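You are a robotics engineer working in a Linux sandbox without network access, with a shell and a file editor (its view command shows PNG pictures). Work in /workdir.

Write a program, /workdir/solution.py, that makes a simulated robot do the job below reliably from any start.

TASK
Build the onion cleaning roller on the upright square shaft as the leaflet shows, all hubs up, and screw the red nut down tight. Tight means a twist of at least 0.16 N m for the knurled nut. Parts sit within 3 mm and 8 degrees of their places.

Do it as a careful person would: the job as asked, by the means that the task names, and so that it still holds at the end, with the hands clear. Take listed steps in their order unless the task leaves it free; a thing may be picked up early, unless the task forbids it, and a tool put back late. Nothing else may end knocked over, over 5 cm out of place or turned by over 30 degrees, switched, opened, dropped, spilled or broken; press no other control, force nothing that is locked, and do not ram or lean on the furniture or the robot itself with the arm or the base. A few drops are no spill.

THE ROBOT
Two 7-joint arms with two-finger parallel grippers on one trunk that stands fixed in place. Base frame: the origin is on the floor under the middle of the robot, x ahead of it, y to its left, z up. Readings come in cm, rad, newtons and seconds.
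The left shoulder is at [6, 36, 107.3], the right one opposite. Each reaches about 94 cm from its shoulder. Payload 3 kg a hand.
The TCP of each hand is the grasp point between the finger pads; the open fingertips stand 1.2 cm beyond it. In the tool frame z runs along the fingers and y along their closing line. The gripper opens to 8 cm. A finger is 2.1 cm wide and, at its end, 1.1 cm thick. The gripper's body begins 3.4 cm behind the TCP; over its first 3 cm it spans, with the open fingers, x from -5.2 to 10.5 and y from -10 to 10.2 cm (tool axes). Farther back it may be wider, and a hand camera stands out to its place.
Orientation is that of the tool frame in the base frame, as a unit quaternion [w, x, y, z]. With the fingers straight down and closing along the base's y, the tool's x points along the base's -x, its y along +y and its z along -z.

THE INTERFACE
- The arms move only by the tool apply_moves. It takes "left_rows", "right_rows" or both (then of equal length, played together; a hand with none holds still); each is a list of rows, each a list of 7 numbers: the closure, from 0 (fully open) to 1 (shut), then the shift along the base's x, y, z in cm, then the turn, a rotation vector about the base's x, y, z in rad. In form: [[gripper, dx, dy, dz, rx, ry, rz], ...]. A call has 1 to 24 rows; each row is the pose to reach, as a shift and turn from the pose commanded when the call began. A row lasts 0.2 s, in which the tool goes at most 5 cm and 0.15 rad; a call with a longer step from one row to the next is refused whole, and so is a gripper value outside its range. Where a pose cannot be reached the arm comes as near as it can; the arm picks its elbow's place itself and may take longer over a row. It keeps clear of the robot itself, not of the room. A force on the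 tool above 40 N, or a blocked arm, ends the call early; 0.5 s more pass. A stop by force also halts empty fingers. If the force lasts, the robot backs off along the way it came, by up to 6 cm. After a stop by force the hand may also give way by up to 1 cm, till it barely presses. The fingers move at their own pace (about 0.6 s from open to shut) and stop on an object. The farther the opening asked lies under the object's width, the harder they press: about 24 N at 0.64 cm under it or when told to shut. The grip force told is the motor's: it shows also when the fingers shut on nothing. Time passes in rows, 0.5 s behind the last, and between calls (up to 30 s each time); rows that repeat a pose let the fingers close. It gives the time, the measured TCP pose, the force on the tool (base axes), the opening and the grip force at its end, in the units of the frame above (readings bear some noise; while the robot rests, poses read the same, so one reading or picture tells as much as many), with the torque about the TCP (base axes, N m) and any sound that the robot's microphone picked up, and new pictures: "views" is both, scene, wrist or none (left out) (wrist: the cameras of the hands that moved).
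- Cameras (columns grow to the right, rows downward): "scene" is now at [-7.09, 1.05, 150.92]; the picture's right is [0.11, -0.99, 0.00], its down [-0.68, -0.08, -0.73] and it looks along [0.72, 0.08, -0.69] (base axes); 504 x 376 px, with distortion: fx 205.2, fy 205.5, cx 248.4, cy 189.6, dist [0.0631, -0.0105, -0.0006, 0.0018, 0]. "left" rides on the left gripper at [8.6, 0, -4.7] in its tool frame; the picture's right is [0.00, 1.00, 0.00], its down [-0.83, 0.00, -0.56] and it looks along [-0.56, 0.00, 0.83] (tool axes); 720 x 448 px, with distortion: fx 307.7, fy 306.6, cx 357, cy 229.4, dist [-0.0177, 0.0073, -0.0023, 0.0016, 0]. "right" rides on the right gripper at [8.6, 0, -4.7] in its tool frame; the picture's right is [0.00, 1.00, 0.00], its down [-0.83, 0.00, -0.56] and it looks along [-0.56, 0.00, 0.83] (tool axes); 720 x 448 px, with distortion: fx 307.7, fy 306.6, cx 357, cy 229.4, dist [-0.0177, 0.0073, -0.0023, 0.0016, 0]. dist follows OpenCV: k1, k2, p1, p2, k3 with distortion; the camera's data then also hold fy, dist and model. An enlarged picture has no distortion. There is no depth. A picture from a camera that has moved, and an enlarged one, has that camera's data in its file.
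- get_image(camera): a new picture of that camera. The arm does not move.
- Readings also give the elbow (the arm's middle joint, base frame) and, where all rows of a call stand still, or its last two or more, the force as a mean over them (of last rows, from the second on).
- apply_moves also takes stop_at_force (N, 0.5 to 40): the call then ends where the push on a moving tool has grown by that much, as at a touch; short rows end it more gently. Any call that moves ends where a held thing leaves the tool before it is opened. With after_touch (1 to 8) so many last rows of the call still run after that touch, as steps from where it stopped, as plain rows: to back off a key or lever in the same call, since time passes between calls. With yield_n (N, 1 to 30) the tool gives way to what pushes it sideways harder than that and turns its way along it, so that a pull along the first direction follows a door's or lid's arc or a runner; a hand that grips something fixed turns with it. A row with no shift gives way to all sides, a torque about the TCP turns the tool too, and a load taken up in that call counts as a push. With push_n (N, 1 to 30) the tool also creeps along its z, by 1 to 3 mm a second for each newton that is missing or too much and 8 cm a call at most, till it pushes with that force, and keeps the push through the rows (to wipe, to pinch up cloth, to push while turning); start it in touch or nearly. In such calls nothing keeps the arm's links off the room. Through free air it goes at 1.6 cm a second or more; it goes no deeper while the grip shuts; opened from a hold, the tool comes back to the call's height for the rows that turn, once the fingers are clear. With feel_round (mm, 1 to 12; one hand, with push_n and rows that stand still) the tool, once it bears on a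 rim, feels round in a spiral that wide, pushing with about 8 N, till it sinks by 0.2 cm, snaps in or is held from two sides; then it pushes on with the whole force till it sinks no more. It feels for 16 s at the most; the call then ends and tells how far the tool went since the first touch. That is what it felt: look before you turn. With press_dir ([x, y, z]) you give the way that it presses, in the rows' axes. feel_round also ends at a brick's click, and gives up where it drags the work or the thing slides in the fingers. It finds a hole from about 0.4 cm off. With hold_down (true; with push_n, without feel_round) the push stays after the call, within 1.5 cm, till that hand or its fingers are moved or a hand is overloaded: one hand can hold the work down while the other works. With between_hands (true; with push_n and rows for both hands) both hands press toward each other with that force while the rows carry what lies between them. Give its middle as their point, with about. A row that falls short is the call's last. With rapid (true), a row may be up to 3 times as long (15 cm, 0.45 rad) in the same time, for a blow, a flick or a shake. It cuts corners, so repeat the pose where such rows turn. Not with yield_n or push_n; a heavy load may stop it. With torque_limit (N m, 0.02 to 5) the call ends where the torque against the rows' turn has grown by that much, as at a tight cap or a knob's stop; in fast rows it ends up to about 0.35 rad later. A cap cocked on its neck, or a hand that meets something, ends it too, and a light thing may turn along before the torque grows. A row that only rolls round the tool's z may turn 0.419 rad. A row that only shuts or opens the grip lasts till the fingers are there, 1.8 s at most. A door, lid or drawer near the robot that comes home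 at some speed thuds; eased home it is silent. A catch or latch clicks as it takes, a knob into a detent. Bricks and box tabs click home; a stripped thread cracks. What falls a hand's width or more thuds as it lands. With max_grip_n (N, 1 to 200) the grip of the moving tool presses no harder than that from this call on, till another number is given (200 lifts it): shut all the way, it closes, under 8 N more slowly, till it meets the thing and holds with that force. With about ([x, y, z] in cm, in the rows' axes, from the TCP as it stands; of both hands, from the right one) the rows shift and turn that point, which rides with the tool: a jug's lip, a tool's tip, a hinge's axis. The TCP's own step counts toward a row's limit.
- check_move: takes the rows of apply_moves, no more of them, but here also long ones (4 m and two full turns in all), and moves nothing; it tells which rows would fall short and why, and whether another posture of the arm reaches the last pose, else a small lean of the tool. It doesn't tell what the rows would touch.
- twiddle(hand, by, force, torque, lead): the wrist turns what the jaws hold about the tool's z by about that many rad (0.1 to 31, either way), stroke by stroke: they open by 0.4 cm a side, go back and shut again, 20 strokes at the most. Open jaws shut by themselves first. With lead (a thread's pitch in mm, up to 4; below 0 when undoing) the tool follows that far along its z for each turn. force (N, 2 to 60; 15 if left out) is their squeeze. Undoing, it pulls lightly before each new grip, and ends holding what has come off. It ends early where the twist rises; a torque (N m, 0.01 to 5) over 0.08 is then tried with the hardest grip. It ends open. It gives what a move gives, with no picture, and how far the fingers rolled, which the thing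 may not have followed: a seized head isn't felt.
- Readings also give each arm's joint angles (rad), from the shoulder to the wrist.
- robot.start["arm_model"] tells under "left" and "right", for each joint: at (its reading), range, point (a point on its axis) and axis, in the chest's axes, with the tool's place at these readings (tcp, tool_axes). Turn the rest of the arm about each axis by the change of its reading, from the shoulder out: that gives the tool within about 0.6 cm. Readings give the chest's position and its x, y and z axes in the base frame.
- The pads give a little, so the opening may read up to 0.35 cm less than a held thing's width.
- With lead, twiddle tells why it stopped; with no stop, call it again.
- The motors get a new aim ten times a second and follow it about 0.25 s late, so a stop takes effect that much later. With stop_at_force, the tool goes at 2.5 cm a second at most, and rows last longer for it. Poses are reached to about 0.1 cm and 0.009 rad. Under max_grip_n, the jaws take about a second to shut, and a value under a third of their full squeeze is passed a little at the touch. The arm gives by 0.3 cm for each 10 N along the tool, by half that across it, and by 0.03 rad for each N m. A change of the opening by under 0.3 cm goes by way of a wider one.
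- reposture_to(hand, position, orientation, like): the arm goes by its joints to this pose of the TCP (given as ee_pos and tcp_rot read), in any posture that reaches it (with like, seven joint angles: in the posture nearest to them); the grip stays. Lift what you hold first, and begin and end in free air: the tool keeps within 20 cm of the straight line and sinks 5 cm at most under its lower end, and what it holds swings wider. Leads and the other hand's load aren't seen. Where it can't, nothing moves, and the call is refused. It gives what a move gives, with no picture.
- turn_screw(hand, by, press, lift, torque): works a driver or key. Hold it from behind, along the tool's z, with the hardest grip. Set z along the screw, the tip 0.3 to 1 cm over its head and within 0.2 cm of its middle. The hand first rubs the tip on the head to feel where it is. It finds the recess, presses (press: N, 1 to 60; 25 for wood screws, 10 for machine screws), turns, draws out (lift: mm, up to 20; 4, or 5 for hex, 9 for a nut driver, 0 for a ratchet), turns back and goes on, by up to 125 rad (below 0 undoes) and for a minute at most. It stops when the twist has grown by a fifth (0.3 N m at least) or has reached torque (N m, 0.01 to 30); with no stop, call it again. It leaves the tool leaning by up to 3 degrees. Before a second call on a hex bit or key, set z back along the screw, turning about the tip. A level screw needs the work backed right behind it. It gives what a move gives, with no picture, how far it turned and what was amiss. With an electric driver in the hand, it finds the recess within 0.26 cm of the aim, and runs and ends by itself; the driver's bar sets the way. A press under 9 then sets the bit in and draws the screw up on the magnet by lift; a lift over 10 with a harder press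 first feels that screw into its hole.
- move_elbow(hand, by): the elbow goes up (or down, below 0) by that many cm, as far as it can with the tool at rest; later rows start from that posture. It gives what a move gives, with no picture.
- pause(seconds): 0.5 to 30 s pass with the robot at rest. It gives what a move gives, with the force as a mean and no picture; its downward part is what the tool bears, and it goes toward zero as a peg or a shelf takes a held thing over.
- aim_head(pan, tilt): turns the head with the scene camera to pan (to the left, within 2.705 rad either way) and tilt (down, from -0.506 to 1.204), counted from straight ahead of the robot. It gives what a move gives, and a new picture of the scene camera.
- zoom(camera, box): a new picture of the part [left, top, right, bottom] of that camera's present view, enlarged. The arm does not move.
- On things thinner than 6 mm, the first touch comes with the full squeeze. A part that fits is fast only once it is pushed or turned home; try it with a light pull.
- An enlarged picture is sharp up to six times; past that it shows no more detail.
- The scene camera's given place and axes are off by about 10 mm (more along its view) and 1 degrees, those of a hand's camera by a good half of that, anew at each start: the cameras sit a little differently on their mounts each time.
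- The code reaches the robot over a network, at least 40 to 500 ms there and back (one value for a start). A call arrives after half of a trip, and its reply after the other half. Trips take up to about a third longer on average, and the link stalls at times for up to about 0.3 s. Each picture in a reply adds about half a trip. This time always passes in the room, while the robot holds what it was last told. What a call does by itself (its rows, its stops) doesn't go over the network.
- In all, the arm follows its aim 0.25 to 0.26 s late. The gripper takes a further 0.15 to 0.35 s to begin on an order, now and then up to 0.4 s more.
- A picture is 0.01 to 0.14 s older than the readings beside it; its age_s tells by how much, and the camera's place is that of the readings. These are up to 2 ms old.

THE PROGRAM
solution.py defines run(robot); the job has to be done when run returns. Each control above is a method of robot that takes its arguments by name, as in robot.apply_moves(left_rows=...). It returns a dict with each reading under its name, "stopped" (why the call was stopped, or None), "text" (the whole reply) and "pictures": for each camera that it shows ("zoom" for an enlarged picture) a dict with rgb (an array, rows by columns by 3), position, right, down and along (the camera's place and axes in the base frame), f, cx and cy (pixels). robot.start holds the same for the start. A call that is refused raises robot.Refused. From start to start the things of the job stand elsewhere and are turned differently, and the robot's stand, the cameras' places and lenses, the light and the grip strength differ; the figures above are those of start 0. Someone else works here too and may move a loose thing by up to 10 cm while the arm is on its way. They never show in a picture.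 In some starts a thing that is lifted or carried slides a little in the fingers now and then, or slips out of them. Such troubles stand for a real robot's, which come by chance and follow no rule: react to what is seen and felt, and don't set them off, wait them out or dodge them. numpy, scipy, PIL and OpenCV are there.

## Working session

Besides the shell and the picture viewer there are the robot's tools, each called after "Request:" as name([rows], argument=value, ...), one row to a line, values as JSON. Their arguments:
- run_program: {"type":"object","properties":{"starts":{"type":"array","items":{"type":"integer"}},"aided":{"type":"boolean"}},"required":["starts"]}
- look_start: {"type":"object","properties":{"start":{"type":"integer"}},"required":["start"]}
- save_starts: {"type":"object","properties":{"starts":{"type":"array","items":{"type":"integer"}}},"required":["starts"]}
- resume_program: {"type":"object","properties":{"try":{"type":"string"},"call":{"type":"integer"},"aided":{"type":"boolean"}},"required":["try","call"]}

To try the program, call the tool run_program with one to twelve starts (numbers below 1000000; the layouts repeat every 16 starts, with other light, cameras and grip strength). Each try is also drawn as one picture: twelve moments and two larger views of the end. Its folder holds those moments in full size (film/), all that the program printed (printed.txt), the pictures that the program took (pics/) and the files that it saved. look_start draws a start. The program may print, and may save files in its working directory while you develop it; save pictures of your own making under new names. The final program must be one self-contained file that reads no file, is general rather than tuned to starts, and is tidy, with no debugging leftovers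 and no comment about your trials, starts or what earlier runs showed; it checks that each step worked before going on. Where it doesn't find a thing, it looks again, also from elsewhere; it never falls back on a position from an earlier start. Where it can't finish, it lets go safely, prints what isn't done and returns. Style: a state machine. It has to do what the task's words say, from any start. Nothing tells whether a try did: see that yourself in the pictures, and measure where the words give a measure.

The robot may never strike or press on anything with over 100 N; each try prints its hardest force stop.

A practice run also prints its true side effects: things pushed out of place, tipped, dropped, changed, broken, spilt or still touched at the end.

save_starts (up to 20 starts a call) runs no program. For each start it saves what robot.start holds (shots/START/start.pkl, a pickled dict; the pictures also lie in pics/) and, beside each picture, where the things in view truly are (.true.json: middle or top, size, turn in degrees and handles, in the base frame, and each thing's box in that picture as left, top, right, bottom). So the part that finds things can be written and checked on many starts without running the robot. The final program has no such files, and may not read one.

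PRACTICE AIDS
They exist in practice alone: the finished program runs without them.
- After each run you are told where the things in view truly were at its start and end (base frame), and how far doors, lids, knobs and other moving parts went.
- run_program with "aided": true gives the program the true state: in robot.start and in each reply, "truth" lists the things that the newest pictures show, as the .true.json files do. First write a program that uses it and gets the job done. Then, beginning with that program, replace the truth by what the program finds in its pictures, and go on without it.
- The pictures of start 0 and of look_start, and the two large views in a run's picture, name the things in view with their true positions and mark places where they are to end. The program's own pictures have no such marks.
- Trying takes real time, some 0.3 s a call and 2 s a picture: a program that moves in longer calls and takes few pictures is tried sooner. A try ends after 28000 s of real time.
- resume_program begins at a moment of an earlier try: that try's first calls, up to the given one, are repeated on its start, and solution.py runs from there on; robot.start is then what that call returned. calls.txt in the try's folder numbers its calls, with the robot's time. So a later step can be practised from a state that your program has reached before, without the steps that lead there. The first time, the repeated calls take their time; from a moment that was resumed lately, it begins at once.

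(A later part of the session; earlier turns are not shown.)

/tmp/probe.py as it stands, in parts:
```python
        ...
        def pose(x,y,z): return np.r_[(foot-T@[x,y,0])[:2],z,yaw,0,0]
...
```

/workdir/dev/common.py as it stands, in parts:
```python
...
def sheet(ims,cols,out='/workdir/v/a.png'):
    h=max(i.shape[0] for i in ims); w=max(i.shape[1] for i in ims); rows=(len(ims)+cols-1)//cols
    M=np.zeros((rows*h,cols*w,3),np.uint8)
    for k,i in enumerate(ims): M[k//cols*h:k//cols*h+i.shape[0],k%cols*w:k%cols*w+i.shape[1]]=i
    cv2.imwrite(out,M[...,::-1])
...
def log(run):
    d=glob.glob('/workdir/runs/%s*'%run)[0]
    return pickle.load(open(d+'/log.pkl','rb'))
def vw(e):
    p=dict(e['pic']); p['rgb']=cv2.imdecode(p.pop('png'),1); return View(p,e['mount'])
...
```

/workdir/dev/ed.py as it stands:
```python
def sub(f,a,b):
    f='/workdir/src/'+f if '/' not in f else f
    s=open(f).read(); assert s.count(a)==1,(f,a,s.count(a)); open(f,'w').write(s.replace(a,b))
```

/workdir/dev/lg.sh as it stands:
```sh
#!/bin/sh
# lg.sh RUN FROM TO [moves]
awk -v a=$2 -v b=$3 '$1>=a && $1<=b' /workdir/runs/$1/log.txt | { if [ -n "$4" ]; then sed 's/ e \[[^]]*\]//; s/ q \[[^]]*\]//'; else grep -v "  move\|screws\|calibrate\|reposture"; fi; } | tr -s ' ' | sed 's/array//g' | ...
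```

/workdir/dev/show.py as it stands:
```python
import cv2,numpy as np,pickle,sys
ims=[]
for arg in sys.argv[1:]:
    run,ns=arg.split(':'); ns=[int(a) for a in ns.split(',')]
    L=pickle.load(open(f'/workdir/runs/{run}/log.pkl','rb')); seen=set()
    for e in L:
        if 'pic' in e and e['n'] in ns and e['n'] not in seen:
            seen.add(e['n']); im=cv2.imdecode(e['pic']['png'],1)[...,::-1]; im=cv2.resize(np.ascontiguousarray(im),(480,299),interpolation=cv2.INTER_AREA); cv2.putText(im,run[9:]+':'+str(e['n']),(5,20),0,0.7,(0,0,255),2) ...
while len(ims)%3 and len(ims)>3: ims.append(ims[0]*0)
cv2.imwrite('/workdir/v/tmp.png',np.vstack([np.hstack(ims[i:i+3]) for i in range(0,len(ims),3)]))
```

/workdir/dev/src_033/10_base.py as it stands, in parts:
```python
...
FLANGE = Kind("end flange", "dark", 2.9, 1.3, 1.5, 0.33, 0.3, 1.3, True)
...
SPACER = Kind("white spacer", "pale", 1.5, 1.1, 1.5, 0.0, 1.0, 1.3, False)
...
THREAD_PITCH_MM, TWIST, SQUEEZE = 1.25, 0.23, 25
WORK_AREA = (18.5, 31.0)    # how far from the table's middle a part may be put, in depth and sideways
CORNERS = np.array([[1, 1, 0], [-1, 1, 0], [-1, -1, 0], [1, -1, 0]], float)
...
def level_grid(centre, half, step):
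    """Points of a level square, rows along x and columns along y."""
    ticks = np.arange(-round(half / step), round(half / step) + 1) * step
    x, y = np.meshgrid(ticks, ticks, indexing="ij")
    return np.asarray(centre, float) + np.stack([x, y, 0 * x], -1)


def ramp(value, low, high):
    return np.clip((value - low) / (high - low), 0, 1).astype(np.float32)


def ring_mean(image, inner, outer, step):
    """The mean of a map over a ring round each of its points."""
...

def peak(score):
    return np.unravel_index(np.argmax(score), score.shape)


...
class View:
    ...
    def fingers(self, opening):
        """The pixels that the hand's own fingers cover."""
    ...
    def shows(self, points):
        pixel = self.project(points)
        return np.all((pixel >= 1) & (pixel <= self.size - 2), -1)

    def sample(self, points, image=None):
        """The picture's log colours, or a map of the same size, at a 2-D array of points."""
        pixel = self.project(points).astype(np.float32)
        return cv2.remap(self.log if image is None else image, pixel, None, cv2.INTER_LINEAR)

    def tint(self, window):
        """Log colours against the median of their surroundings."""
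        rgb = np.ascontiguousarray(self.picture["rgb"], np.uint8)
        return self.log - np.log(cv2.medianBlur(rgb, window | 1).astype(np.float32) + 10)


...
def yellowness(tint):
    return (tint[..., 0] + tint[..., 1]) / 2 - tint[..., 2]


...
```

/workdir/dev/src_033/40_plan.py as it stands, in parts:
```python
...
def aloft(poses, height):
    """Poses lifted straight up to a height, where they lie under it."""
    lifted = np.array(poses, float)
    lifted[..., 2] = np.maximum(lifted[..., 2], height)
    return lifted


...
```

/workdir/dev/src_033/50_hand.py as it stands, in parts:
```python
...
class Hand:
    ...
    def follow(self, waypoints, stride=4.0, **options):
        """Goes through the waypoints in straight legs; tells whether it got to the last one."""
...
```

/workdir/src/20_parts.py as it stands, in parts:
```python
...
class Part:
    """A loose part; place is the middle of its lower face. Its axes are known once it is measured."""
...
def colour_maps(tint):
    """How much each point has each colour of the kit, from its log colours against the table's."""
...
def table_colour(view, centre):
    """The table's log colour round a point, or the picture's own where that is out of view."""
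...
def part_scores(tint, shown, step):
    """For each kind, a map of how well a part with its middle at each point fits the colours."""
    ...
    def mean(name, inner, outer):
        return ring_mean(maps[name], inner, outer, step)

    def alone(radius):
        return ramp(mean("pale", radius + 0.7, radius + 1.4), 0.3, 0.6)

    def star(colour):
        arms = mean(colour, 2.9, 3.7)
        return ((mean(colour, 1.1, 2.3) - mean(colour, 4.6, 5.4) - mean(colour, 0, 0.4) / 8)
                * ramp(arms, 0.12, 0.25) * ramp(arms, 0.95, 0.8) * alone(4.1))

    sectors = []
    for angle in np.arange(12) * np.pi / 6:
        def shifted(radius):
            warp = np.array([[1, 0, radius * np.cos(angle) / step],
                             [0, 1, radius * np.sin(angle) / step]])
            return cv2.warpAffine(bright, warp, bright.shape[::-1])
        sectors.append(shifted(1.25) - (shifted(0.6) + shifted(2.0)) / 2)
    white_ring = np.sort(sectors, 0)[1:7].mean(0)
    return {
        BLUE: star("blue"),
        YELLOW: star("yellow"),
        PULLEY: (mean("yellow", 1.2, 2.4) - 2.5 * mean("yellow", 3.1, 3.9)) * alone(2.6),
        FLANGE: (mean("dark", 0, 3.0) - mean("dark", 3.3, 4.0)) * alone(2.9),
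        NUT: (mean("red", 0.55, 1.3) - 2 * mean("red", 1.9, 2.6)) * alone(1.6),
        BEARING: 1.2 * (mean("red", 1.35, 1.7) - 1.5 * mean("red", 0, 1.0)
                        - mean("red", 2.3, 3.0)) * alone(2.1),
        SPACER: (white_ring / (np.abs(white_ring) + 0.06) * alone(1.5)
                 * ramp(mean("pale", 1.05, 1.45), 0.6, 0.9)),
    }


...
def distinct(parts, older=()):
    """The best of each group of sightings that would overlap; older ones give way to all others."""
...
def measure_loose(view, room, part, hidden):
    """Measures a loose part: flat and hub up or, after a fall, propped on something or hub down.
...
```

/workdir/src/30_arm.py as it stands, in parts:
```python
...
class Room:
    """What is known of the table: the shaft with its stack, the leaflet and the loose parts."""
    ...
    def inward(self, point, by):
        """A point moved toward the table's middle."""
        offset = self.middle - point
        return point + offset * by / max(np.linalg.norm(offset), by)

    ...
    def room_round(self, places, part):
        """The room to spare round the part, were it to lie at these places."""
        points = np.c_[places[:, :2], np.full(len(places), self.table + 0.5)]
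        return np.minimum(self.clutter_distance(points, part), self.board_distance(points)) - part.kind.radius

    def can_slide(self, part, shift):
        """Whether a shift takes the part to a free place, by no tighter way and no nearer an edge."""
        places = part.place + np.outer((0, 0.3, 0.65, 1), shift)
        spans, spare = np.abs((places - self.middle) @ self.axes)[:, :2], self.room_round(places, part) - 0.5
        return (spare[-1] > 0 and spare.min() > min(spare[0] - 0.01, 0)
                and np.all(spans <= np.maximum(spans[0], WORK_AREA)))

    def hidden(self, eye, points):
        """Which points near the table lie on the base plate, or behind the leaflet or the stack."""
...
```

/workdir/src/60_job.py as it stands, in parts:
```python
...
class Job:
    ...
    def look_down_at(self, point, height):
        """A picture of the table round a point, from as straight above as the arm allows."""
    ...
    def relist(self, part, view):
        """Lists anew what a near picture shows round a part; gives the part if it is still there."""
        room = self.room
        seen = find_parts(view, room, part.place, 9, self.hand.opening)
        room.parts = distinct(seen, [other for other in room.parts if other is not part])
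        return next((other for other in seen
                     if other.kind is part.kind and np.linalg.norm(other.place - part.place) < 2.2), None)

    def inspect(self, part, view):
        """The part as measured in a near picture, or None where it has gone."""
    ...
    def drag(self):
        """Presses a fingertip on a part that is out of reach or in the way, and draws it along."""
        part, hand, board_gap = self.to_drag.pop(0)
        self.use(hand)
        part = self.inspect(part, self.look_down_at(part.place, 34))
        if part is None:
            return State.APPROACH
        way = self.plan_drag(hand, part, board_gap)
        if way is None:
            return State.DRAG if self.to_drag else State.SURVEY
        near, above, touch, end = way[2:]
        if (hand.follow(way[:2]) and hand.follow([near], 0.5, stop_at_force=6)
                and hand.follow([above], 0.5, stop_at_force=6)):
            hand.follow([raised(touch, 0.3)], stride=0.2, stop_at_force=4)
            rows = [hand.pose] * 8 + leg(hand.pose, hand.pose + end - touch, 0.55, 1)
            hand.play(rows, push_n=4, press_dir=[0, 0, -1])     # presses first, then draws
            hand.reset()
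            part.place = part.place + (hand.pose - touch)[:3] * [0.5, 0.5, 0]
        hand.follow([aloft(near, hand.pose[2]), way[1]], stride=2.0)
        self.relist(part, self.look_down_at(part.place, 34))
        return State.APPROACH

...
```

```bash
cd /workdir; W=220 dev/lg.sh 035_start0 180 197 m | grep -v "plan 0" | cut -c1-220; echo; grep -n "LAY 11" runs/035_start8/log.txt; W=220 dev/lg.sh 035_start8 360 414 | grep -v "plan 0" | cut -c1-200 | head -40
```

```text
 180 540.3 parts [('ball', 72.3, -17.4, 1.2), ('blue', 77.4, 15.3, 0.94), ('white', 71.5, -1.0, 0.92), ('white', 59.9, -19.5, 0.92), ('end', 80.0, -16.9, 0.92), ('white', 66.7, -21.5, 0.92), ('white', 63.8, -13.9, 0.92)]
 180 540.3 find_board [85.75 1. 74. 0.01] 1.5
 180 540.3 APPROACH 3 white spacer
 181 548.9 move left 19 {} [54.94, 35.99, 116.34] F [0.1, -0.1, 0.1] w 7.97 
 182 551.0 move left 6 {} [44.09, 36.04, 116.3] F [0.4, -0.3, 0.5] w 7.97 
 182 551.0 APPROACH 3 white spacer
 182 551.0 DRAG 3 white spacer
 182 551.0 plan 71 / 150 (1.5, ([71.9 , -5.49, 99.31, -1.48, 0. , 0.6 ]))
 183 558.2 move right 22 {} [71.83, -5.47, 99.4] F [-0.5, -0.5, 0.0] w 7.98 
 184 558.2 parts [('white', 71.5, -0.8, 0.92)] 0.3
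 184 558.2 fit white spacer place [71.51 -0.76 75.02] moved [0. 0.06 0. ] turn [0. 0. 0.] score 0.87 1.3
 184 558.2 fit white spacer place [71.63 -0.72 75.34] moved [ 0.11 0.1 -0.27] turn [ 2.57 -5.49 0. ] score 0.87 1.2
 184 558.2 plan 14 / 19 (1.05, ([67.44, 3.99, 95.82, -0.19, 0. , 0. ]))
 184 558.2 plan 92 / 1606 (0.27, ([77.46, -8.64, 77.21, -1.58, 0. , 0.6 ]))
 185 567.4 move right 8 {} [77.59, -8.62, 104.43] F [1.4, -0.1, 0.7] w 7.98 
 186 572.1 move right 20 {'stop_at_force': 6} [77.48, -8.64, 94.53] F [-0.8, 0.4, -0.6] w 7.98 
 187 576.8 move right 20 {'stop_at_force': 6} [77.48, -8.61, 84.64] F [0.4, 0.2, 0.2] w 7.98 
 188 580.1 move right 13 {'stop_at_force': 6} [77.4, -8.6, 78.69] F [0.0, -0.5, 0.0] w 7.98 
 189 584.2 move right 17 {'stop_at_force': 6} [76.07, -0.76, 78.6] F [0.7, 0.1, 0.3] w 7.98 
 190 586.3 move right 7 {'stop_at_force': 4} [76.08, -0.78, 77.48] F [0.0, -0.6, -0.8] w 7.98 
 191 591.6 move right 23 {'push_n': 4, 'press_dir': [0, 0, -1]} [77.31, -8.0, 75.9] F [-0.3, 0.7, 1.1] w 7.98 stopped in row 23 (right hand): the force on the tool passed its limit at 40 N (the readings are from after th
 192 596.1 move right 19 {} [77.44, -8.63, 104.35] F [0.8, 0.9, 0.3] w 7.98 
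 192 596.1 plan 32 / 150 (1.5, ([ 73.42, -8.73, 100.32, -1.28, 0. , 0.6 ]))
 193 598.9 move right 9 {} [73.35, -8.69, 100.4] F [0.2, 0.3, -0.7] w 7.98 
 194 598.9 parts [('white', 72.7, -7.9, 0.91)] 0.3
 194 598.9 APPROACH 3 white spacer
 194 598.9 plan 15 / 19 (1.05, ([67.47, 3.97, 95.96, -0.54, 0. , 0.15]))
 195 605.5 move right 22 {} [73.65, -8.56, 82.45] F [0.5, 0.2, -1.6] w 4.37 
 196 605.5 parts [('white', 72.7, -7.9, 0.92), ('end', 79.8, -16.6, 0.65)] 0.3
 196 605.5 fit white spacer place [72.69 -7.8 74.02] moved [0.02 0.1 0. ] turn [0. 0. 0.] score 0.79 1.2
 196 605.5 plan 15 / 19 (1.05, ([67.47, 3.97, 95.96, -0.54, 0. , 0.15]))
 196 605.5 GRIP 3 white spacer
 197 609.2 move right 5 {} [73.06, -8.05, 77.97] F [0.1, -0.1, 0.7] w 4.37 

684: 362 1043.3 LAY 11 end flange
 360 1041.4 CHECK 10 blue star
 362 1043.3 fit blue star place [67.42 3.95 90.42] moved [-0.06 -0.01 -0.28] turn [ 0. 0. -0.24] score 0.61 1.5
 362 1043.3 colour 1.0
 362 1043.3 LAY 11 end flange
 362 1043.3 plan 91 / 150 (1.5, ([66.97, 11.35, 99.32, 0.75, 0. , 0.6 ]))
 364 1049.7 parts [] 0.2
 364 1049.7 fit end flange place [63.5 8.3 75.01] moved [-0.15 0.04 0. ] turn [ 0. 0. -18.61] score 0.59 1.3
 364 1049.7 fit end flange place [63.46 8.39 75.01] moved [-0.19 0.13 -0.6 ] turn [ 6.23 1.4 -20.48] score 0.59 1.2
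 364 1049.7 no lay
 364 1049.7 APPROACH 11 end flange
 366 1059.8 APPROACH 11 end flange
 366 1059.8 DRAG 11 end flange
 366 1059.8 plan 95 / 150 (1.5, ([ 64.93, 12.6 , 100.32, 1.25, 0. , 0.6 ]))
 368 1065.8 parts [] 0.3
 368 1065.8 fit end flange place [63.52 8.22 75.01] moved [ 0.02 -0.08 0. ] turn [ 0. 0. -18.08] score 0.56 1.4
 368 1065.8 fit end flange place [63.47 8.35 75.01] moved [-0.03 0.05 -0.6 ] turn [ 5.96 3.46 -18.6 ] score 0.58 1.5
 368 1065.8 plan 3 / 5 (1.33, ([67.48, 3.96, 96.14, 0.07, 0. , 0. ]))
 368 1065.8 plan 77 / 1606 (0.4, ([53.07, 14.87, 77.31, 1.35, 0. , 1. ]))
 376 1105.9 plan 106 / 150 (1.5, ([ 61.48, 15.23, 100.32, 1.35, 0. , 0.6 ]))
 378 1109.1 parts [] 0.2
 378 1109.1 APPROACH 11 end flange
 378 1109.1 SURVEY 11 end flange
 378 1109.1 plan 77 / 150 (1.5, ([ 73.78, 29.2 , 107.32, 1.95, 0. , 0.6 ]))
 380 1112.8 parts [('white', 57.1, 13.1, 0.76)] 0.9
 380 1112.8 plan 31 / 150 (1.5, ([ 75.13, 8.51, 107.32, 1.65, 0. , 0.6 ]))
 382 1116.7 parts [('ball', 68.7, -17.5, 1.2)] 1.0
 384 1124.7 plan 77 / 150 (1.5, ([ 73.01, -13.22, 107.32, 2.15, 0. , 0.6 ]))
 387 1131.2 parts [('ball', 68.9, -17.6, 1.05), ('knurled', 80.6, -26.8, 1.0), ('drive', 90.5, -25.9, 1.0), ('white', 59.8, -27.6, 0.92)] 0.9
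 387 1131.2 find_board [86.5 2.5 73.95 6.23] 0.9
 387 1131.2 APPROACH 11 end flange
 387 1131.2 SURVEY 11 end flange
 387 1131.2 plan 83 / 150 (1.5, ([ 64.26, -18.66, 107.26, 1.85, 0. , 0.6 ]))
 389 1135.4 parts [('ball', 68.8, -17.6, 1.14), ('knurled', 80.5, -26.8, 1.0), ('drive', 90.6, -26.0, 1.0), ('white', 59.8, -27.6, 0.91)] 1.0
 391 1143.5 plan 100 / 150 (1.5, ([ 66.96, 35.28, 107.26, 1.25, 0. , 0.6 ]))
 393 1147.9 parts [] 1.0
 393 1147.9 plan 83 / 150 (1.5, ([ 68.17, 7.66, 107.26, 0.95, 0. , 0.6 ]))
 395 1152.1 parts [('ball', 68.8, -17.5, 1.2)] 1.0
 395 1152.1 find_board [86.75 3. 74.01 6.23] 1.0
 395 1152.1 APPROACH 11 end flange
 395 1152.1 SURVEY 11 end flange
```

```bash
cd /workdir; python3 dev/show.py 035_start8:364,378,380,382,393,395; python3 - <<'P'
import cv2
P
```

```text
(no output)
```

View /workdir/v/tmp.png

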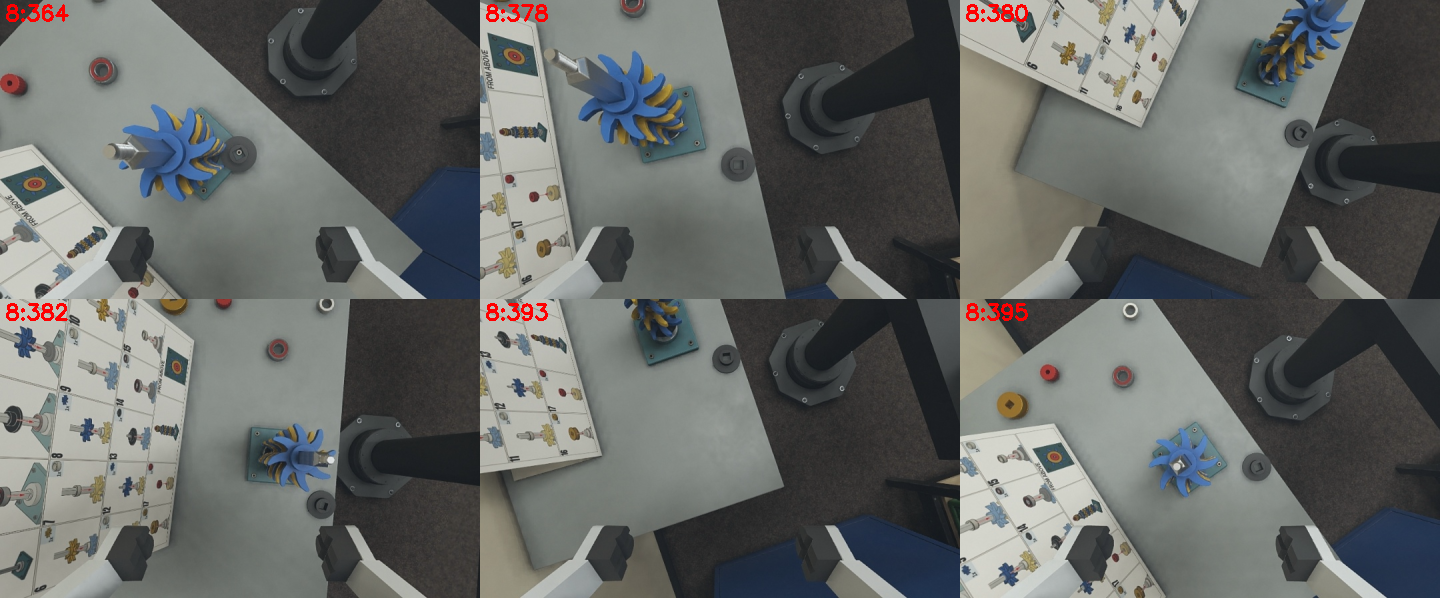

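```bash
cd /workdir/dev; cat > t53.py <<'P'
from common import *
def mk(e):
    room=Room(e['foot'],e['board']); room.yaw=e['yaw']; room.stack=e['stack']; room.stack_radius=e['stack_radius']; return room
run,x,y=sys.argv[1],float(sys.argv[2]),float(sys.argv[3]); n0=int(sys.argv[4]); n1=int(sys.argv[5]); ims=[]
for e in log(run):
    if e['f']!='find_parts' or not n0<=e['n']<=n1: continue
    v=vw(e); room=mk(e); c,half,op=e['args']; step=.15
    if np.abs(c[:2]-[x,y]).max()>half: continue
    grid=level_grid(np.r_[c[:2],room.table+1.2],half+6,step); tint=v.sample(grid)-table_colour(v,room.inward(c,5))
    shown=v.shows(grid)&~room.hidden(v.place,grid)&(v.sample(grid,np.uint8(v.fingers(op)))==0)
    sc=part_scores(tint,shown,step); d=np.linalg.norm(grid[...,:2]-[x,y],axis=-1)
    br=tint.mean(-1)
    p=Part(FLANGE,np.r_[x,y,room.table]); ok=measure_loose(v,room,p,v.fingers(op))
    print(e['n'],'flange %.2f spacer %.2f'%(sc[FLANGE][d<1.2].max(),sc[SPACER][d<1.5].max()),'elsewhere %.2f'%sc[FLANGE][d>5].max(),'bright in %.2f ring %s'%(np.median(br[d<2.6]),np.percentile(br[(d>3.4)&(d<4.2)],[10,50,90])),'shown %.2f'%shown[d<4].mean(),ok,p.place)
P
OMP_NUM_THREADS=1 python3 t53.py 035_start8 57.4 13.2 370 420; W=200 ./lg.sh 035_start1 295 345 | grep -v "plan " | cut -c1-200 | tail -22
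```

```text
378 flange 0.27 spacer 0.44 elsewhere 0.25 bright in -0.43 ring [-0.78  0.04  0.12] shown 1.00 True [57.4  13.2  74.01]
380 flange 0.43 spacer 0.75 elsewhere 0.34 bright in -0.55 ring [-0.74 -0.04  0.02] shown 1.00 True [57.49 13.27 74.01]
382 flange 0.22 spacer 0.28 elsewhere 0.33 bright in -0.63 ring [-0.99 -0.11 -0.02] shown 0.83 True [57.47 13.01 74.01]
393 flange 0.47 spacer 0.26 elsewhere 0.40 bright in -0.65 ring [-0.87 -0.03  0.01] shown 1.00 True [57.45 13.19 74.01]
395 flange 0.36 spacer 0.32 elsewhere 0.40 bright in -0.61 ring [-0.94 -0.1  -0.02] shown 1.00 True [57.45 13.05 74.01]
410 flange 0.42 spacer 0.78 elsewhere 0.35 bright in -0.56 ring [-0.73 -0.04  0.01] shown 1.00 True [57.48 13.24 74.01]
412 flange 0.30 spacer 0.50 elsewhere 0.34 bright in -0.63 ring [-0.99 -0.11 -0.03] shown 0.94 True [57.41 13.01 74.01]
 308 810.4 DRAG 11 end flange
 310 816.8 parts [] 0.3
 310 816.8 fit end flange place [63.03 8.07 74.98] moved [-0.05 -0.03 0. ] turn [ 0. 0. -25.05] score 0.57 1.8
 310 816.8 fit end flange place [63.11 8.11 74.99] moved [ 0.03 0.02 -0.6 ] turn [ 2.74 -3.42 -25.54] score 0.57 1.6
 320 860.1 parts [] 0.3
 320 860.1 APPROACH 11 end flange
 320 860.1 SURVEY 11 end flange
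 322 863.8 parts [('end', 59.4, 14.6, 0.75)] 1.2
 324 868.1 parts [('ball', 70.0, -19.4, 1.2)] 1.4
 328 880.8 parts [('ball', 70.0, -19.4, 1.18), ('knurled', 75.0, -25.5, 1.0), ('drive', 89.9, -25.5, 1.0), ('white', 69.1, -28.4, 0.92)] 1.3
 328 880.8 find_board [86.75 3. 74. -0.01] 1.3
 328 880.8 APPROACH 11 end flange
 332 895.1 parts [('end', 59.2, 14.7, 0.81), ('white', 53.3, 10.7, 0.64)] 0.2
 332 895.1 fit end flange place [59.17 14.57 73.98] moved [-0.06 -0.12 0. ] turn [ 0. 0. -5.4] score 0.62 1.5
 332 895.1 GRIP 11 end flange
 336 903.8 CARRY 11 end flange
 338 907.9 fit end flange place [ 67.56 3.98 100.88] moved [-0.05 0.02 0.17] turn [0.73 0.36 0.5 ] score 0.52 1.5
 338 907.9 THREAD 11 end flange
 342 917.6 CHECK 11 end flange
 344 919.3 fit end flange place [67.49 4.02 92.2 ] moved [-0.06 0.01 -0.28] turn [0. 0. 0.83] score 0.47 1.2
 344 919.3 colour 1.0
 344 919.3 LAY 12 ball bearing
```

```bash
cd /workdir/dev; ls ../runs | cut -d_ -f1 | uniq -c | tail -14 | tr '\n' ';'; cat > t54.py <<'P'
# cache rectified tints of all logged find_parts pictures
from common import *
def mk(e):
    room=Room(e['foot'],e['board']); room.yaw=e['yaw']; room.stack=e['stack']; room.stack_radius=e['stack_radius']; return room
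os.makedirs('/tmp/tints',exist_ok=True)
for d in sorted(sum((glob.glob('/workdir/runs/%s*'%a) for a in sys.argv[1:]),[])):
    name=os.path.basename(d)
    if not os.path.exists(d+'/log.pkl'): continue
    out=[]; Lg=pickle.load(open(d+'/log.pkl','rb'))
    for e in Lg:
        if e['f']!='find_parts': continue
        v=vw(e); room=mk(e); c,half,op=e['args']; step=.15
        grid=level_grid(np.r_[c[:2],room.table+1.2],half+6,step); tint=v.sample(grid)-table_colour(v,room.inward(c,5))
        shown=v.shows(grid)&~room.hidden(v.place,grid)&(v.sample(grid,np.uint8(v.fingers(op)))==0)
        out.append(dict(n=e['n'],step=e['step'],c=np.r_[c[:2],room.table+1.2],half=half,tint=tint.astype('f2'),shown=shown,out=e['out'],eye=v.place,foot=room.foot))
    fits=[(e['n'],e['out'][0],e['out'][2]) for e in Lg if e['f']=='fit_part' and e['kind']=='end flange' and e['out'][0][2]<e['foot'][2]+3 and e['out'][2]>.52 and e['state'] not in ('check','carry')]
    pickle.dump((out,fits),open('/tmp/tints/%s.pkl'%name,'wb'))
P
export OMP_NUM_THREADS=1 OPENBLAS_NUM_THREADS=1; df -h /tmp | tail -1; (timeout 550 python3 t54.py 026 027 028 035 & timeout 550 python3 t54.py 029 030 031 032 033; wait); du -sh /tmp/tints; ls /tmp/tints | wc -l
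```

```text
      1 022;      1 023;      1 024;      8 025;     12 026;     12 027;      1 028;      4 029;      1 030;      8 031;     12 032;      8 033;      1 034;      6 035;/dev/vda        252G  4.9G   77G   7% /
1.4G	/tmp/tints
64
```

```bash
cd /workdir/dev; cat > t55.py <<'P'
from common import *
def shifted(im,angle,r,step):
    return cv2.warpAffine(im,np.array([[1,0,r*np.cos(angle)/step],[0,1,r*np.sin(angle)/step]]),im.shape[::-1])
def feats(tint,shown,step=.15):
    bright=tint.mean(-1); sm=cv2.GaussianBlur(bright,(0,0),1.0)
    A=np.arange(12)*np.pi/6
    rim=np.sort([shifted(sm,a,3.5,step)-shifted(sm,a,2.3,step) for a in A],0)
    yellow=yellowness(tint); red=tint[...,0]-tint[...,1]
    grey=ramp(-bright,.15,.35)*ramp(np.abs(yellow),0.4,0.25)*ramp(np.abs(red),0.3,0.2)*shown
    return rim,ring_mean(grey,1.6,2.7,step),ring_mean(grey,0,2.7,step)
res=[]
for f in sorted(glob.glob('/tmp/tints/*.pkl'))[int(sys.argv[1])::2]:
    out,fits=pickle.load(open(f,'rb')); name=os.path.basename(f)[:-4]
    for e in out:
        tint=e['tint'].astype('f4'); shown=e['shown']; grid=level_grid(e['c'],e['half']+6,.15)
        inside=np.abs(grid-e['c'])[...,:2].max(-1)<e['half']
        sc=part_scores(tint,shown,.15); old=sc[FLANGE]*inside; rim,g1,g2=feats(tint,shown)
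        r=rim[3:7].mean(0); new=r/(np.abs(r)+.15)*ramp(g1,.5,.8)*inside
        comb=np.maximum(new,old)
        while comb.max()>.35:
            i=peak(comb); d=np.linalg.norm(grid-grid[i],axis=-1); near=d<1.2
            j=peak(new*near); lab=any(np.linalg.norm(p[:2]-grid[i][:2])<1.6 for n,p,s in fits)
            k=np.array(i); crop=np.pad(tint,((40,40),(40,40),(0,0)))[k[0]:k[0]+80,k[1]:k[1]+80]
            res.append(dict(run=name,n=e['n'],xy=grid[i][:2],old=old[near].max(),new=new[j],rim=rim[:,j[0],j[1]].copy(),g=(g1[j],g2[j]),lab=lab,crop=crop.astype('f2'),other={k.name:v[d<2].max() for k,v in sc.items()}))
            comb=comb*(d>4.6)
pickle.dump(res,open('/tmp/res%s.pkl'%sys.argv[1],'wb'))
P
export OMP_NUM_THREADS=1 OPENBLAS_NUM_THREADS=1; (timeout 570 python3 t55.py 0 & timeout 570 python3 t55.py 1; wait); ls -la /tmp/res?.pkl
```

```text
-rw-r--r-- 1 agent agent 94242608 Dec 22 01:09 /tmp/res0.pklbash:  8380 Killed                     timeout 570 python3 t55.py 1
```

```bash
cd /workdir/dev; free -m | head -2; export OMP_NUM_THREADS=1; sed -i "s/crop=crop.astype('f2')/crop=np.clip(np.exp(crop[::1,::1])*150,0,255).astype('u1')/; s/xy=grid\[i\]\[:2\]/xy=grid[i][:2].copy()/" t55.py; timeout 280 python3 t55.py 1; timeout 280 python3 t55.py 0; cat > t56.py <<'P'
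from common import *
R=sum((pickle.load(open('/tmp/res%d.pkl'%i,'rb')) for i in (0,1)),[])
pos=[r for r in R if r['lab']]; neg=[r for r in R if not r['lab']]
print(len(pos),len(neg))
for t in (.5,.55,.62,.66,.7):
    print(t,'old',sum(r['old']>t for r in pos),sum(r['old']>t for r in neg),'new',sum(r['new']>t for r in pos),sum(r['new']>t for r in neg))
P
python3 t56.py
```

```text
               total        used        free      shared  buff/cache   available
Mem:            3987         368        3459          13         377        3619Traceback (most recent call last):
  File "/workdir/dev/t56.py", line 2, in <module>
    R=sum((pickle.load(open('/tmp/res%d.pkl'%i,'rb')) for i in (0,1)),[])
  File "/workdir/dev/t56.py", line 2, in <genexpr>
    R=sum((pickle.load(open('/tmp/res%d.pkl'%i,'rb')) for i in (0,1)),[])
                       ~~~~^^^^^^^^^^^^^^^^^^^^^^^^^
FileNotFoundError: [Errno 2] No such file or directory: '/tmp/res1.pkl'
```

```bash
cd /workdir/dev; export OMP_NUM_THREADS=1 OPENBLAS_NUM_THREADS=1; (timeout 570 python3 t55.py 0 & timeout 570 python3 t55.py 1; wait); ls -la /tmp/res?.pkl; python3 t56.py
```

```text
-rw-r--r-- 1 agent agent 47581138 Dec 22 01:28 /tmp/res0.pkl
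-rw-r--r-- 1 agent agent 49402232 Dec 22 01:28 /tmp/res1.pkl
874 4079
0.5 old 848 316 new 855 1744
0.55 old 845 271 new 852 1120
0.62 old 830 244 new 851 364
0.66 old 813 236 new 847 304
0.7 old 776 234 new 827 278
```

```bash
cd /workdir/dev; cat > t57.py <<'P'
from common import *
R=sum((pickle.load(open('/tmp/res%d.pkl'%i,'rb')) for i in (0,1)),[])
rng=np.random.default_rng(0)
def show(rs,n):
    if len(rs)>n: rs=[rs[i] for i in sorted(rng.choice(len(rs),n,replace=False))]
    ims=[]
    for r in rs:
        im=np.ascontiguousarray(r['crop']).copy(); cv2.putText(im,'%d %d'%(100*r['old'],100*r['new']),(1,11),0,.4,(255,0,0),1); ims.append(im)
    return ims+[np.zeros((80,80,3),'u1')]*(-len(ims)%16)
a=[r for r in R if not r['lab'] and r['new']>.62 and r['old']<=.62]
b=[r for r in R if r['old']>.62 and r['new']<=.62]
c=[r for r in R if r['lab'] and r['old']<=.62]
print(len(a),len(b),len(c))
sheet(show(a,96)+show(b,16)+show(c,48),16,'/workdir/v/tmp.png')
P
python3 t57.py
```

```text
121 3 44
```

View /workdir/v/tmp.png

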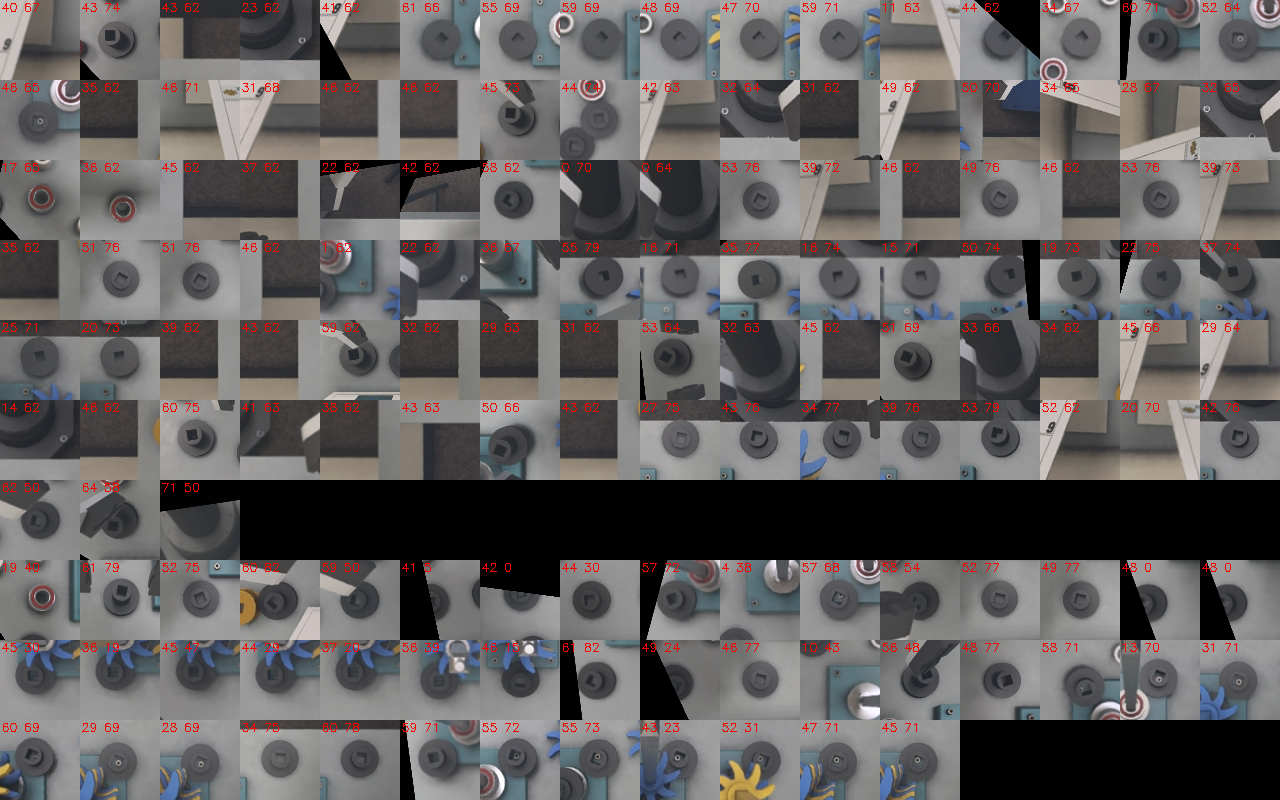

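```bash
cd /workdir/dev; cat > t58.py <<'P'
from common import *
R=sum((pickle.load(open('/tmp/res%d.pkl'%i,'rb')) for i in (0,1)),[])
rng=np.random.default_rng(0); step=.15
def shifted(im,angle,r):
    return cv2.warpAffine(im,np.array([[1,0,r*np.cos(angle)/step],[0,1,r*np.sin(angle)/step]]),im.shape[1::-1])
A=np.arange(12)*np.pi/6
for r in R:
    tint=np.log(np.maximum(r['crop'],1).astype('f4')/150); bright=tint.mean(-1)
    yellow=yellowness(tint); red=tint[...,0]-tint[...,1]
    grey=ramp(-bright,.15,.35)*ramp(np.abs(yellow),0.4,0.25)*ramp(np.abs(red),0.3,0.2)
    rim=np.sort([np.abs(shifted(tint,a,3.35)-shifted(tint,a,2.45)).max(-1) for a in A],0)
    up=np.sort([shifted(bright,a,3.35)-shifted(bright,a,2.45) for a in A],0)
    g=ramp(ring_mean(grey,1.2,2.7,step),.6,.9)
    v=rim[1:5].mean(0); s=v/(v+.1)*g*ramp(up[6],.1,.25)
    r['n2']=s[32:48,32:48].max()
def show(rs,n):
    rs=sorted(rs,key=lambda r:-r['n2'])
    if len(rs)>n: rs=[rs[i] for i in sorted(rng.choice(len(rs),n,replace=False))]
    ims=[]
    for r in rs:
        im=np.ascontiguousarray(r['crop']).copy(); cv2.putText(im,'%d %d'%(100*r['old'],100*r['n2']),(1,11),0,.4,(255,0,0),1); ims.append(im)
    return ims+[np.zeros((80,80,3),'u1')]*(-len(ims)%16)
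a=[r for r in R if r['n2']>.52 and r['old']<=.62]
b=[r for r in R if r['old']>.62 and r['n2']<=.62]
print(len(a),len(b)); print(np.percentile([r['n2'] for r in R if r['old']>.62],[1,5,25,50,95]))
sheet(show(a,144)+show(b,16),16,'/workdir/v/tmp.png')
P
OMP_NUM_THREADS=1 python3 t58.py
```

```text
465 0
[0.72 0.76 0.85 0.86 0.89]
```

View /workdir/v/tmp.png

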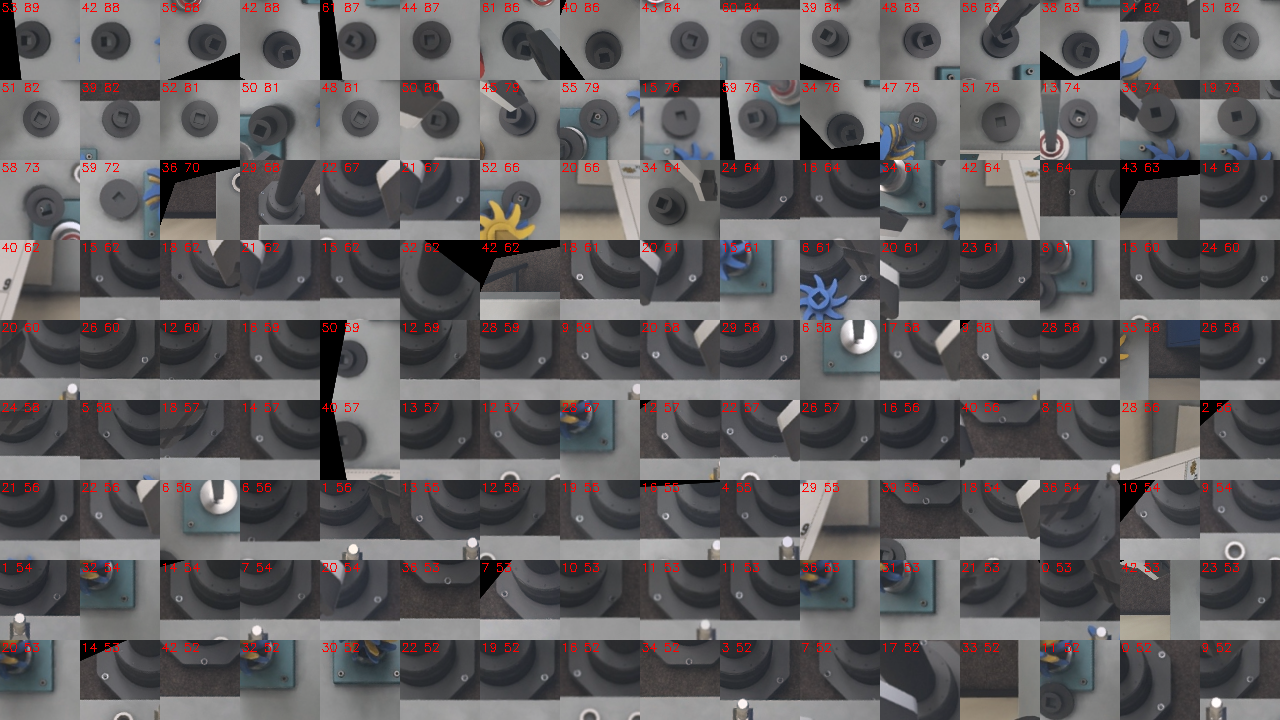

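```bash
cd /workdir; PYTHONPATH=dev python3 - <<'P'
from ed import sub
sub('20_parts.py','''    sectors = []
    for angle in np.arange(12) * np.pi / 6:
        def shifted(radius):
            warp = np.array([[1, 0, radius * np.cos(angle) / step],
                             [0, 1, radius * np.sin(angle) / step]])
            return cv2.warpAffine(bright, warp, bright.shape[::-1])
        sectors.append(shifted(1.25) - (shifted(0.6) + shifted(2.0)) / 2)
    white_ring = np.sort(sectors, 0)[1:7].mean(0)
''','''    inside, on, outside = (sectors(bright, radius, step) for radius in (0.6, 1.25, 2.0))
    white_ring = np.sort(on - (inside + outside) / 2, 0)[1:7].mean(0)
    rim = sectors(tint, 3.35, step) - sectors(tint, 2.45, step)
    disc = np.sort(np.abs(rim).max(-1), 0)[1:5].mean(0) * ramp(np.median(rim.mean(-1), 0), 0.1, 0.25)
    dull = ring_mean(colour_maps(tint - 0.18)["dark"] * shown, 1.2, 2.7, step)
''')
sub('20_parts.py','''(mean("dark", 0, 3.0) - mean("dark", 3.3, 4.0)) * alone(2.9),''','''2.9 * cv2.blur(disc, (3, 3)) * ramp(dull, 0.6, 0.9),''')
sub('10_base.py','''def peak(score):''','''def sectors(image, radius, step):
    """What a map holds at a radius from each of its points, in twelve directions."""
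    angles = np.arange(12) * np.pi / 6
    shifts = np.c_[np.cos(angles), np.sin(angles)] * radius / step
    return np.array([cv2.warpAffine(image, np.c_[np.eye(2), shift], image.shape[1::-1]) for shift in shifts])


def peak(score):''')
P
cd dev; cat > t59.py <<'P'
from common import *
res=[]
for f in sorted(glob.glob('/tmp/tints/*.pkl'))[int(sys.argv[1])::2]:
    out,fits=pickle.load(open(f,'rb')); name=os.path.basename(f)[:-4]
    for e in out:
        tint=e['tint'].astype('f4'); shown=e['shown']; grid=level_grid(e['c'],e['half']+6,.15); found=[]; eye=e['eye']
        for kind,score in part_scores(tint,shown,.15).items():
            while score.max()>.62:
                i=peak(score); spot=grid[i]; place=spot+(spot-eye)*(1.2-kind.waist)/(eye[2]-spot[2])
                if np.abs(place-e['c'])[:2].max()<e['half']: p=Part(kind,np.r_[place[:2],e['c'][2]-1.2],score.max()); p.i=i; found.append(p)
                score=score*(np.linalg.norm(grid-spot,axis=-1)>1.6*kind.radius)
        found=distinct(found); pad=np.pad(tint,((60,60),(60,60),(0,0)))
        def crop(xy):
            k=np.round((xy-grid[0,0,:2])/.15).astype(int)+20; return np.clip(np.exp(pad[k[0]:k[0]+80,k[1]:k[1]+80])*150,0,255).astype('u1')
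        for p in found:
            o=[q for q in e['out'] if q[0]==p.kind.name and np.linalg.norm(q[1][:2]-p.place[:2])<1.5]
            if p.kind is FLANGE or not o:
                t=[q[:2] for n,q,s in fits if np.linalg.norm(q[:2]-p.place[:2])<2]
                res.append(dict(what='both' if o else 'new',kind=p.kind.name,score=float(p.score),run=name,n=e['n'],crop=None if o else crop(p.place[:2]),err=np.linalg.norm(t[0]-p.place[:2]) if t else None,olderr=np.linalg.norm(t[0]-o[0][1][:2]) if t and o else None))
        for q in e['out']:
            if not [p for p in found if q[0]==p.kind.name and np.linalg.norm(q[1][:2]-p.place[:2])<1.5]:
                res.append(dict(what='lost',kind=q[0],score=float(q[2]),run=name,n=e['n'],crop=crop(q[1][:2])))
pickle.dump(res,open('/tmp/res%s.pkl'%sys.argv[1],'wb'))
P
export OMP_NUM_THREADS=1 OPENBLAS_NUM_THREADS=1; (timeout 1500 python3 t59.py 0 & timeout 1500 python3 t59.py 1; wait); cat > t60.py <<'P'
from common import *
R=sum((pickle.load(open('/tmp/res%d.pkl'%i,'rb')) for i in (0,1)),[])
print(Counter((r['what'],r['kind']) for r in R))
B=[r for r in R if r['what']=='both']
print('score',np.percentile([r['score'] for r in B],[0,1,5,50]),'err',np.percentile([r['err'] for r in B if r['err'] is not None],[50,90,99]),'old',np.percentile([r['olderr'] for r in B if r['err'] is not None],[50,90,99]))
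def show(rs,n):
    rs=sorted(rs,key=lambda r:r['score'])[:n]; ims=[]
    for r in rs:
        im=np.ascontiguousarray(r['crop']).copy(); cv2.putText(im,'%s %d'%(r['kind'][:3],100*r['score']),(1,11),0,.4,(255,0,0),1); ims.append(im)
    return ims+[np.zeros((80,80,3),'u1')]*(-len(ims)%16)
sheet(show([r for r in R if r['what']=='new'],96)+show([r for r in R if r['what']=='lost'],48),16,'/workdir/v/tmp.png')
P
python3 t60.py
```

```text
Still running in the background as job /tmp/bash_jobs.1000/ea28f6598f51 (pid 8612).
```

```bash
cat /tmp/bash_jobs.1000/ea28f6598f51/stdout /tmp/bash_jobs.1000/ea28f6598f51/stderr
```

```text
Counter({('both', 'end flange'): 975, ('new', 'end flange'): 60, ('lost', 'end flange'): 23, ('lost', 'white spacer'): 13, ('lost', 'blue star'): 2, ('lost', 'ball bearing'): 2, ('new', 'ball bearing'): 1, ('new', 'drive pulley'): 1, ('new', 'white spacer'): 1})
score [0.62 0.69 0.79 1.74] err [0.18 0.47 1.6 ] old [0.17 0.39 1.58]
```

View /workdir/v/tmp.png

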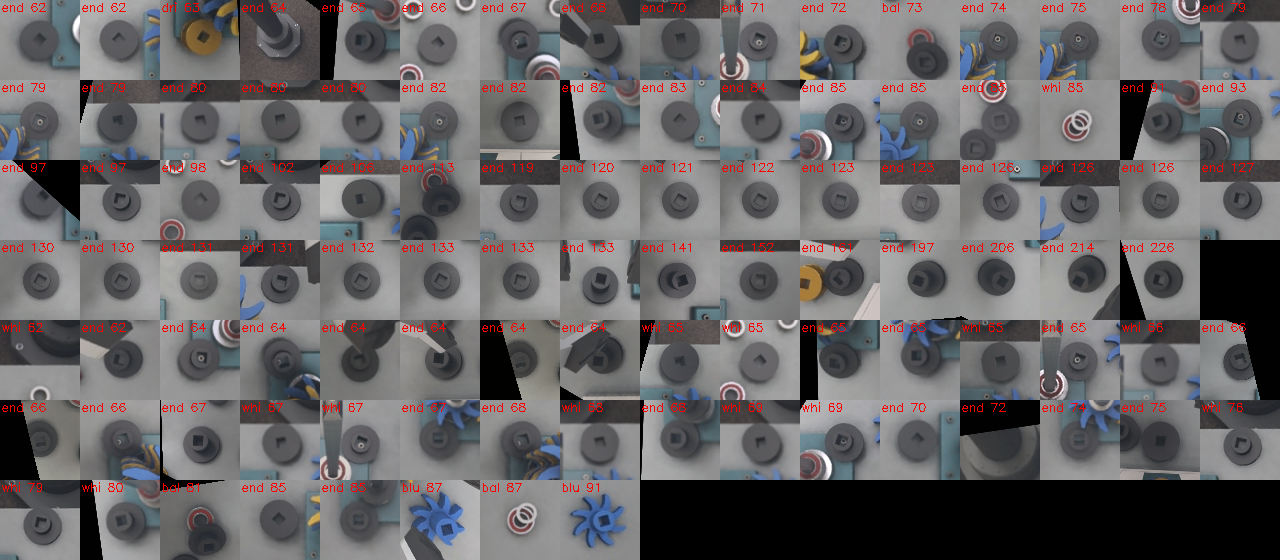

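```bash
cd /workdir; PYTHONPATH=dev python3 - <<'P'
from ed import sub
sub('20_parts.py','''    rim = sectors(tint, 3.35, step) - sectors(tint, 2.45, step)
    disc = np.sort(np.abs(rim).max(-1), 0)[1:5].mean(0) * ramp(np.median(rim.mean(-1), 0), 0.1, 0.25)
    dull = ring_mean(colour_maps(tint - 0.18)["dark"] * shown, 1.2, 2.7, step)
''','''    rim = sectors(tint, 3.35, step) - sectors(tint, 2.45, step)
    grey_disc = (cv2.blur(np.sort(np.abs(rim).max(-1), 0)[1:5].mean(0), (3, 3))
                 * ramp(np.median(rim.mean(-1), 0), 0.1, 0.25)
                 * ramp(ring_mean(colour_maps(tint - 0.18)["dark"] * shown, 1.2, 2.7, step), 0.6, 0.9))
''')
sub('20_parts.py','''2.9 * cv2.blur(disc, (3, 3)) * ramp(dull, 0.6, 0.9),''','''np.maximum((mean("dark", 0, 3.0) - mean("dark", 3.3, 4.0)) * alone(2.9), 2.8 * grey_disc),''')
sub('10_base.py','''WORK_AREA = (18.5, 31.0)    # how far from the table's middle a part may be put, in depth and sideways''','''WORK_AREA = (20.0, 34.0)    # how far from the table's middle a part may reach, in depth and sideways''')
sub('30_arm.py','''        spans, spare = np.abs((places - self.middle) @ self.axes)[:, :2], self.room_round(places, part) - 0.5
''','''        spans = np.abs((places - self.middle) @ self.axes)[:, :2] + part.kind.radius
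        spare = self.room_round(places, part) - 0.5
''')
sub('60_job.py','''            part.place = part.place + (hand.pose - touch)[:3] * [0.5, 0.5, 0]
        hand.follow([aloft(near, hand.pose[2]), way[1]], stride=2.0)
        self.relist(part, self.look_down_at(part.place, 34))
''','''            part.place = np.r_[part.place[:2] + (hand.pose - touch)[:2], self.room.table]
        hand.follow([aloft(near, hand.pose[2]), way[1]], stride=2.0)
        self.inspect(part, self.look_down_at(part.place, 34))
''')
P
sed -n '/^def part_scores/,/^def find_parts/p' src/20_parts.py; awk 'length>110' src/*.py
```

```text
def part_scores(tint, shown, step):
    """For each kind, a map of how well a part with its middle at each point fits the colours."""
    bright = tint.mean(-1)
    dim = np.where(shown, -bright, np.median(-bright[shown]) if shown.any() else 0)
    shade = cv2.medianBlur(np.uint8(np.clip(dim, 0, 0.35) * 500), int(13 / step) | 1) / np.float32(500)
    maps = {name: value * shown for name, value in colour_maps(tint + shade[..., None]).items()}

    def mean(name, inner, outer):
        return ring_mean(maps[name], inner, outer, step)

    def alone(radius):
        return ramp(mean("pale", radius + 0.7, radius + 1.4), 0.3, 0.6)

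    def star(colour):
        arms = mean(colour, 2.9, 3.7)
        return ((mean(colour, 1.1, 2.3) - mean(colour, 4.6, 5.4) - mean(colour, 0, 0.4) / 8)
                * ramp(arms, 0.12, 0.25) * ramp(arms, 0.95, 0.8) * alone(4.1))

    inside, on, outside = (sectors(bright, radius, step) for radius in (0.6, 1.25, 2.0))
    white_ring = np.sort(on - (inside + outside) / 2, 0)[1:7].mean(0)
    rim = sectors(tint, 3.35, step) - sectors(tint, 2.45, step)
    grey_disc = (cv2.blur(np.sort(np.abs(rim).max(-1), 0)[1:5].mean(0), (3, 3))
                 * ramp(np.median(rim.mean(-1), 0), 0.1, 0.25)
                 * ramp(ring_mean(colour_maps(tint - 0.18)["dark"] * shown, 1.2, 2.7, step), 0.6, 0.9))
    return {
        BLUE: star("blue"),
        YELLOW: star("yellow"),
        PULLEY: (mean("yellow", 1.2, 2.4) - 2.5 * mean("yellow", 3.1, 3.9)) * alone(2.6),
        FLANGE: np.maximum((mean("dark", 0, 3.0) - mean("dark", 3.3, 4.0)) * alone(2.9), 2.8 * grey_disc),
        NUT: (mean("red", 0.55, 1.3) - 2 * mean("red", 1.9, 2.6)) * alone(1.6),
        BEARING: 1.2 * (mean("red", 1.35, 1.7) - 1.5 * mean("red", 0, 1.0)
                        - mean("red", 2.3, 3.0)) * alone(2.1),
        SPACER: (white_ring / (np.abs(white_ring) + 0.06) * alone(1.5)
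                 * ramp(mean("pale", 1.05, 1.45), 0.6, 0.9)),
    }


def find_parts(view, room, centre, half, opening):
```

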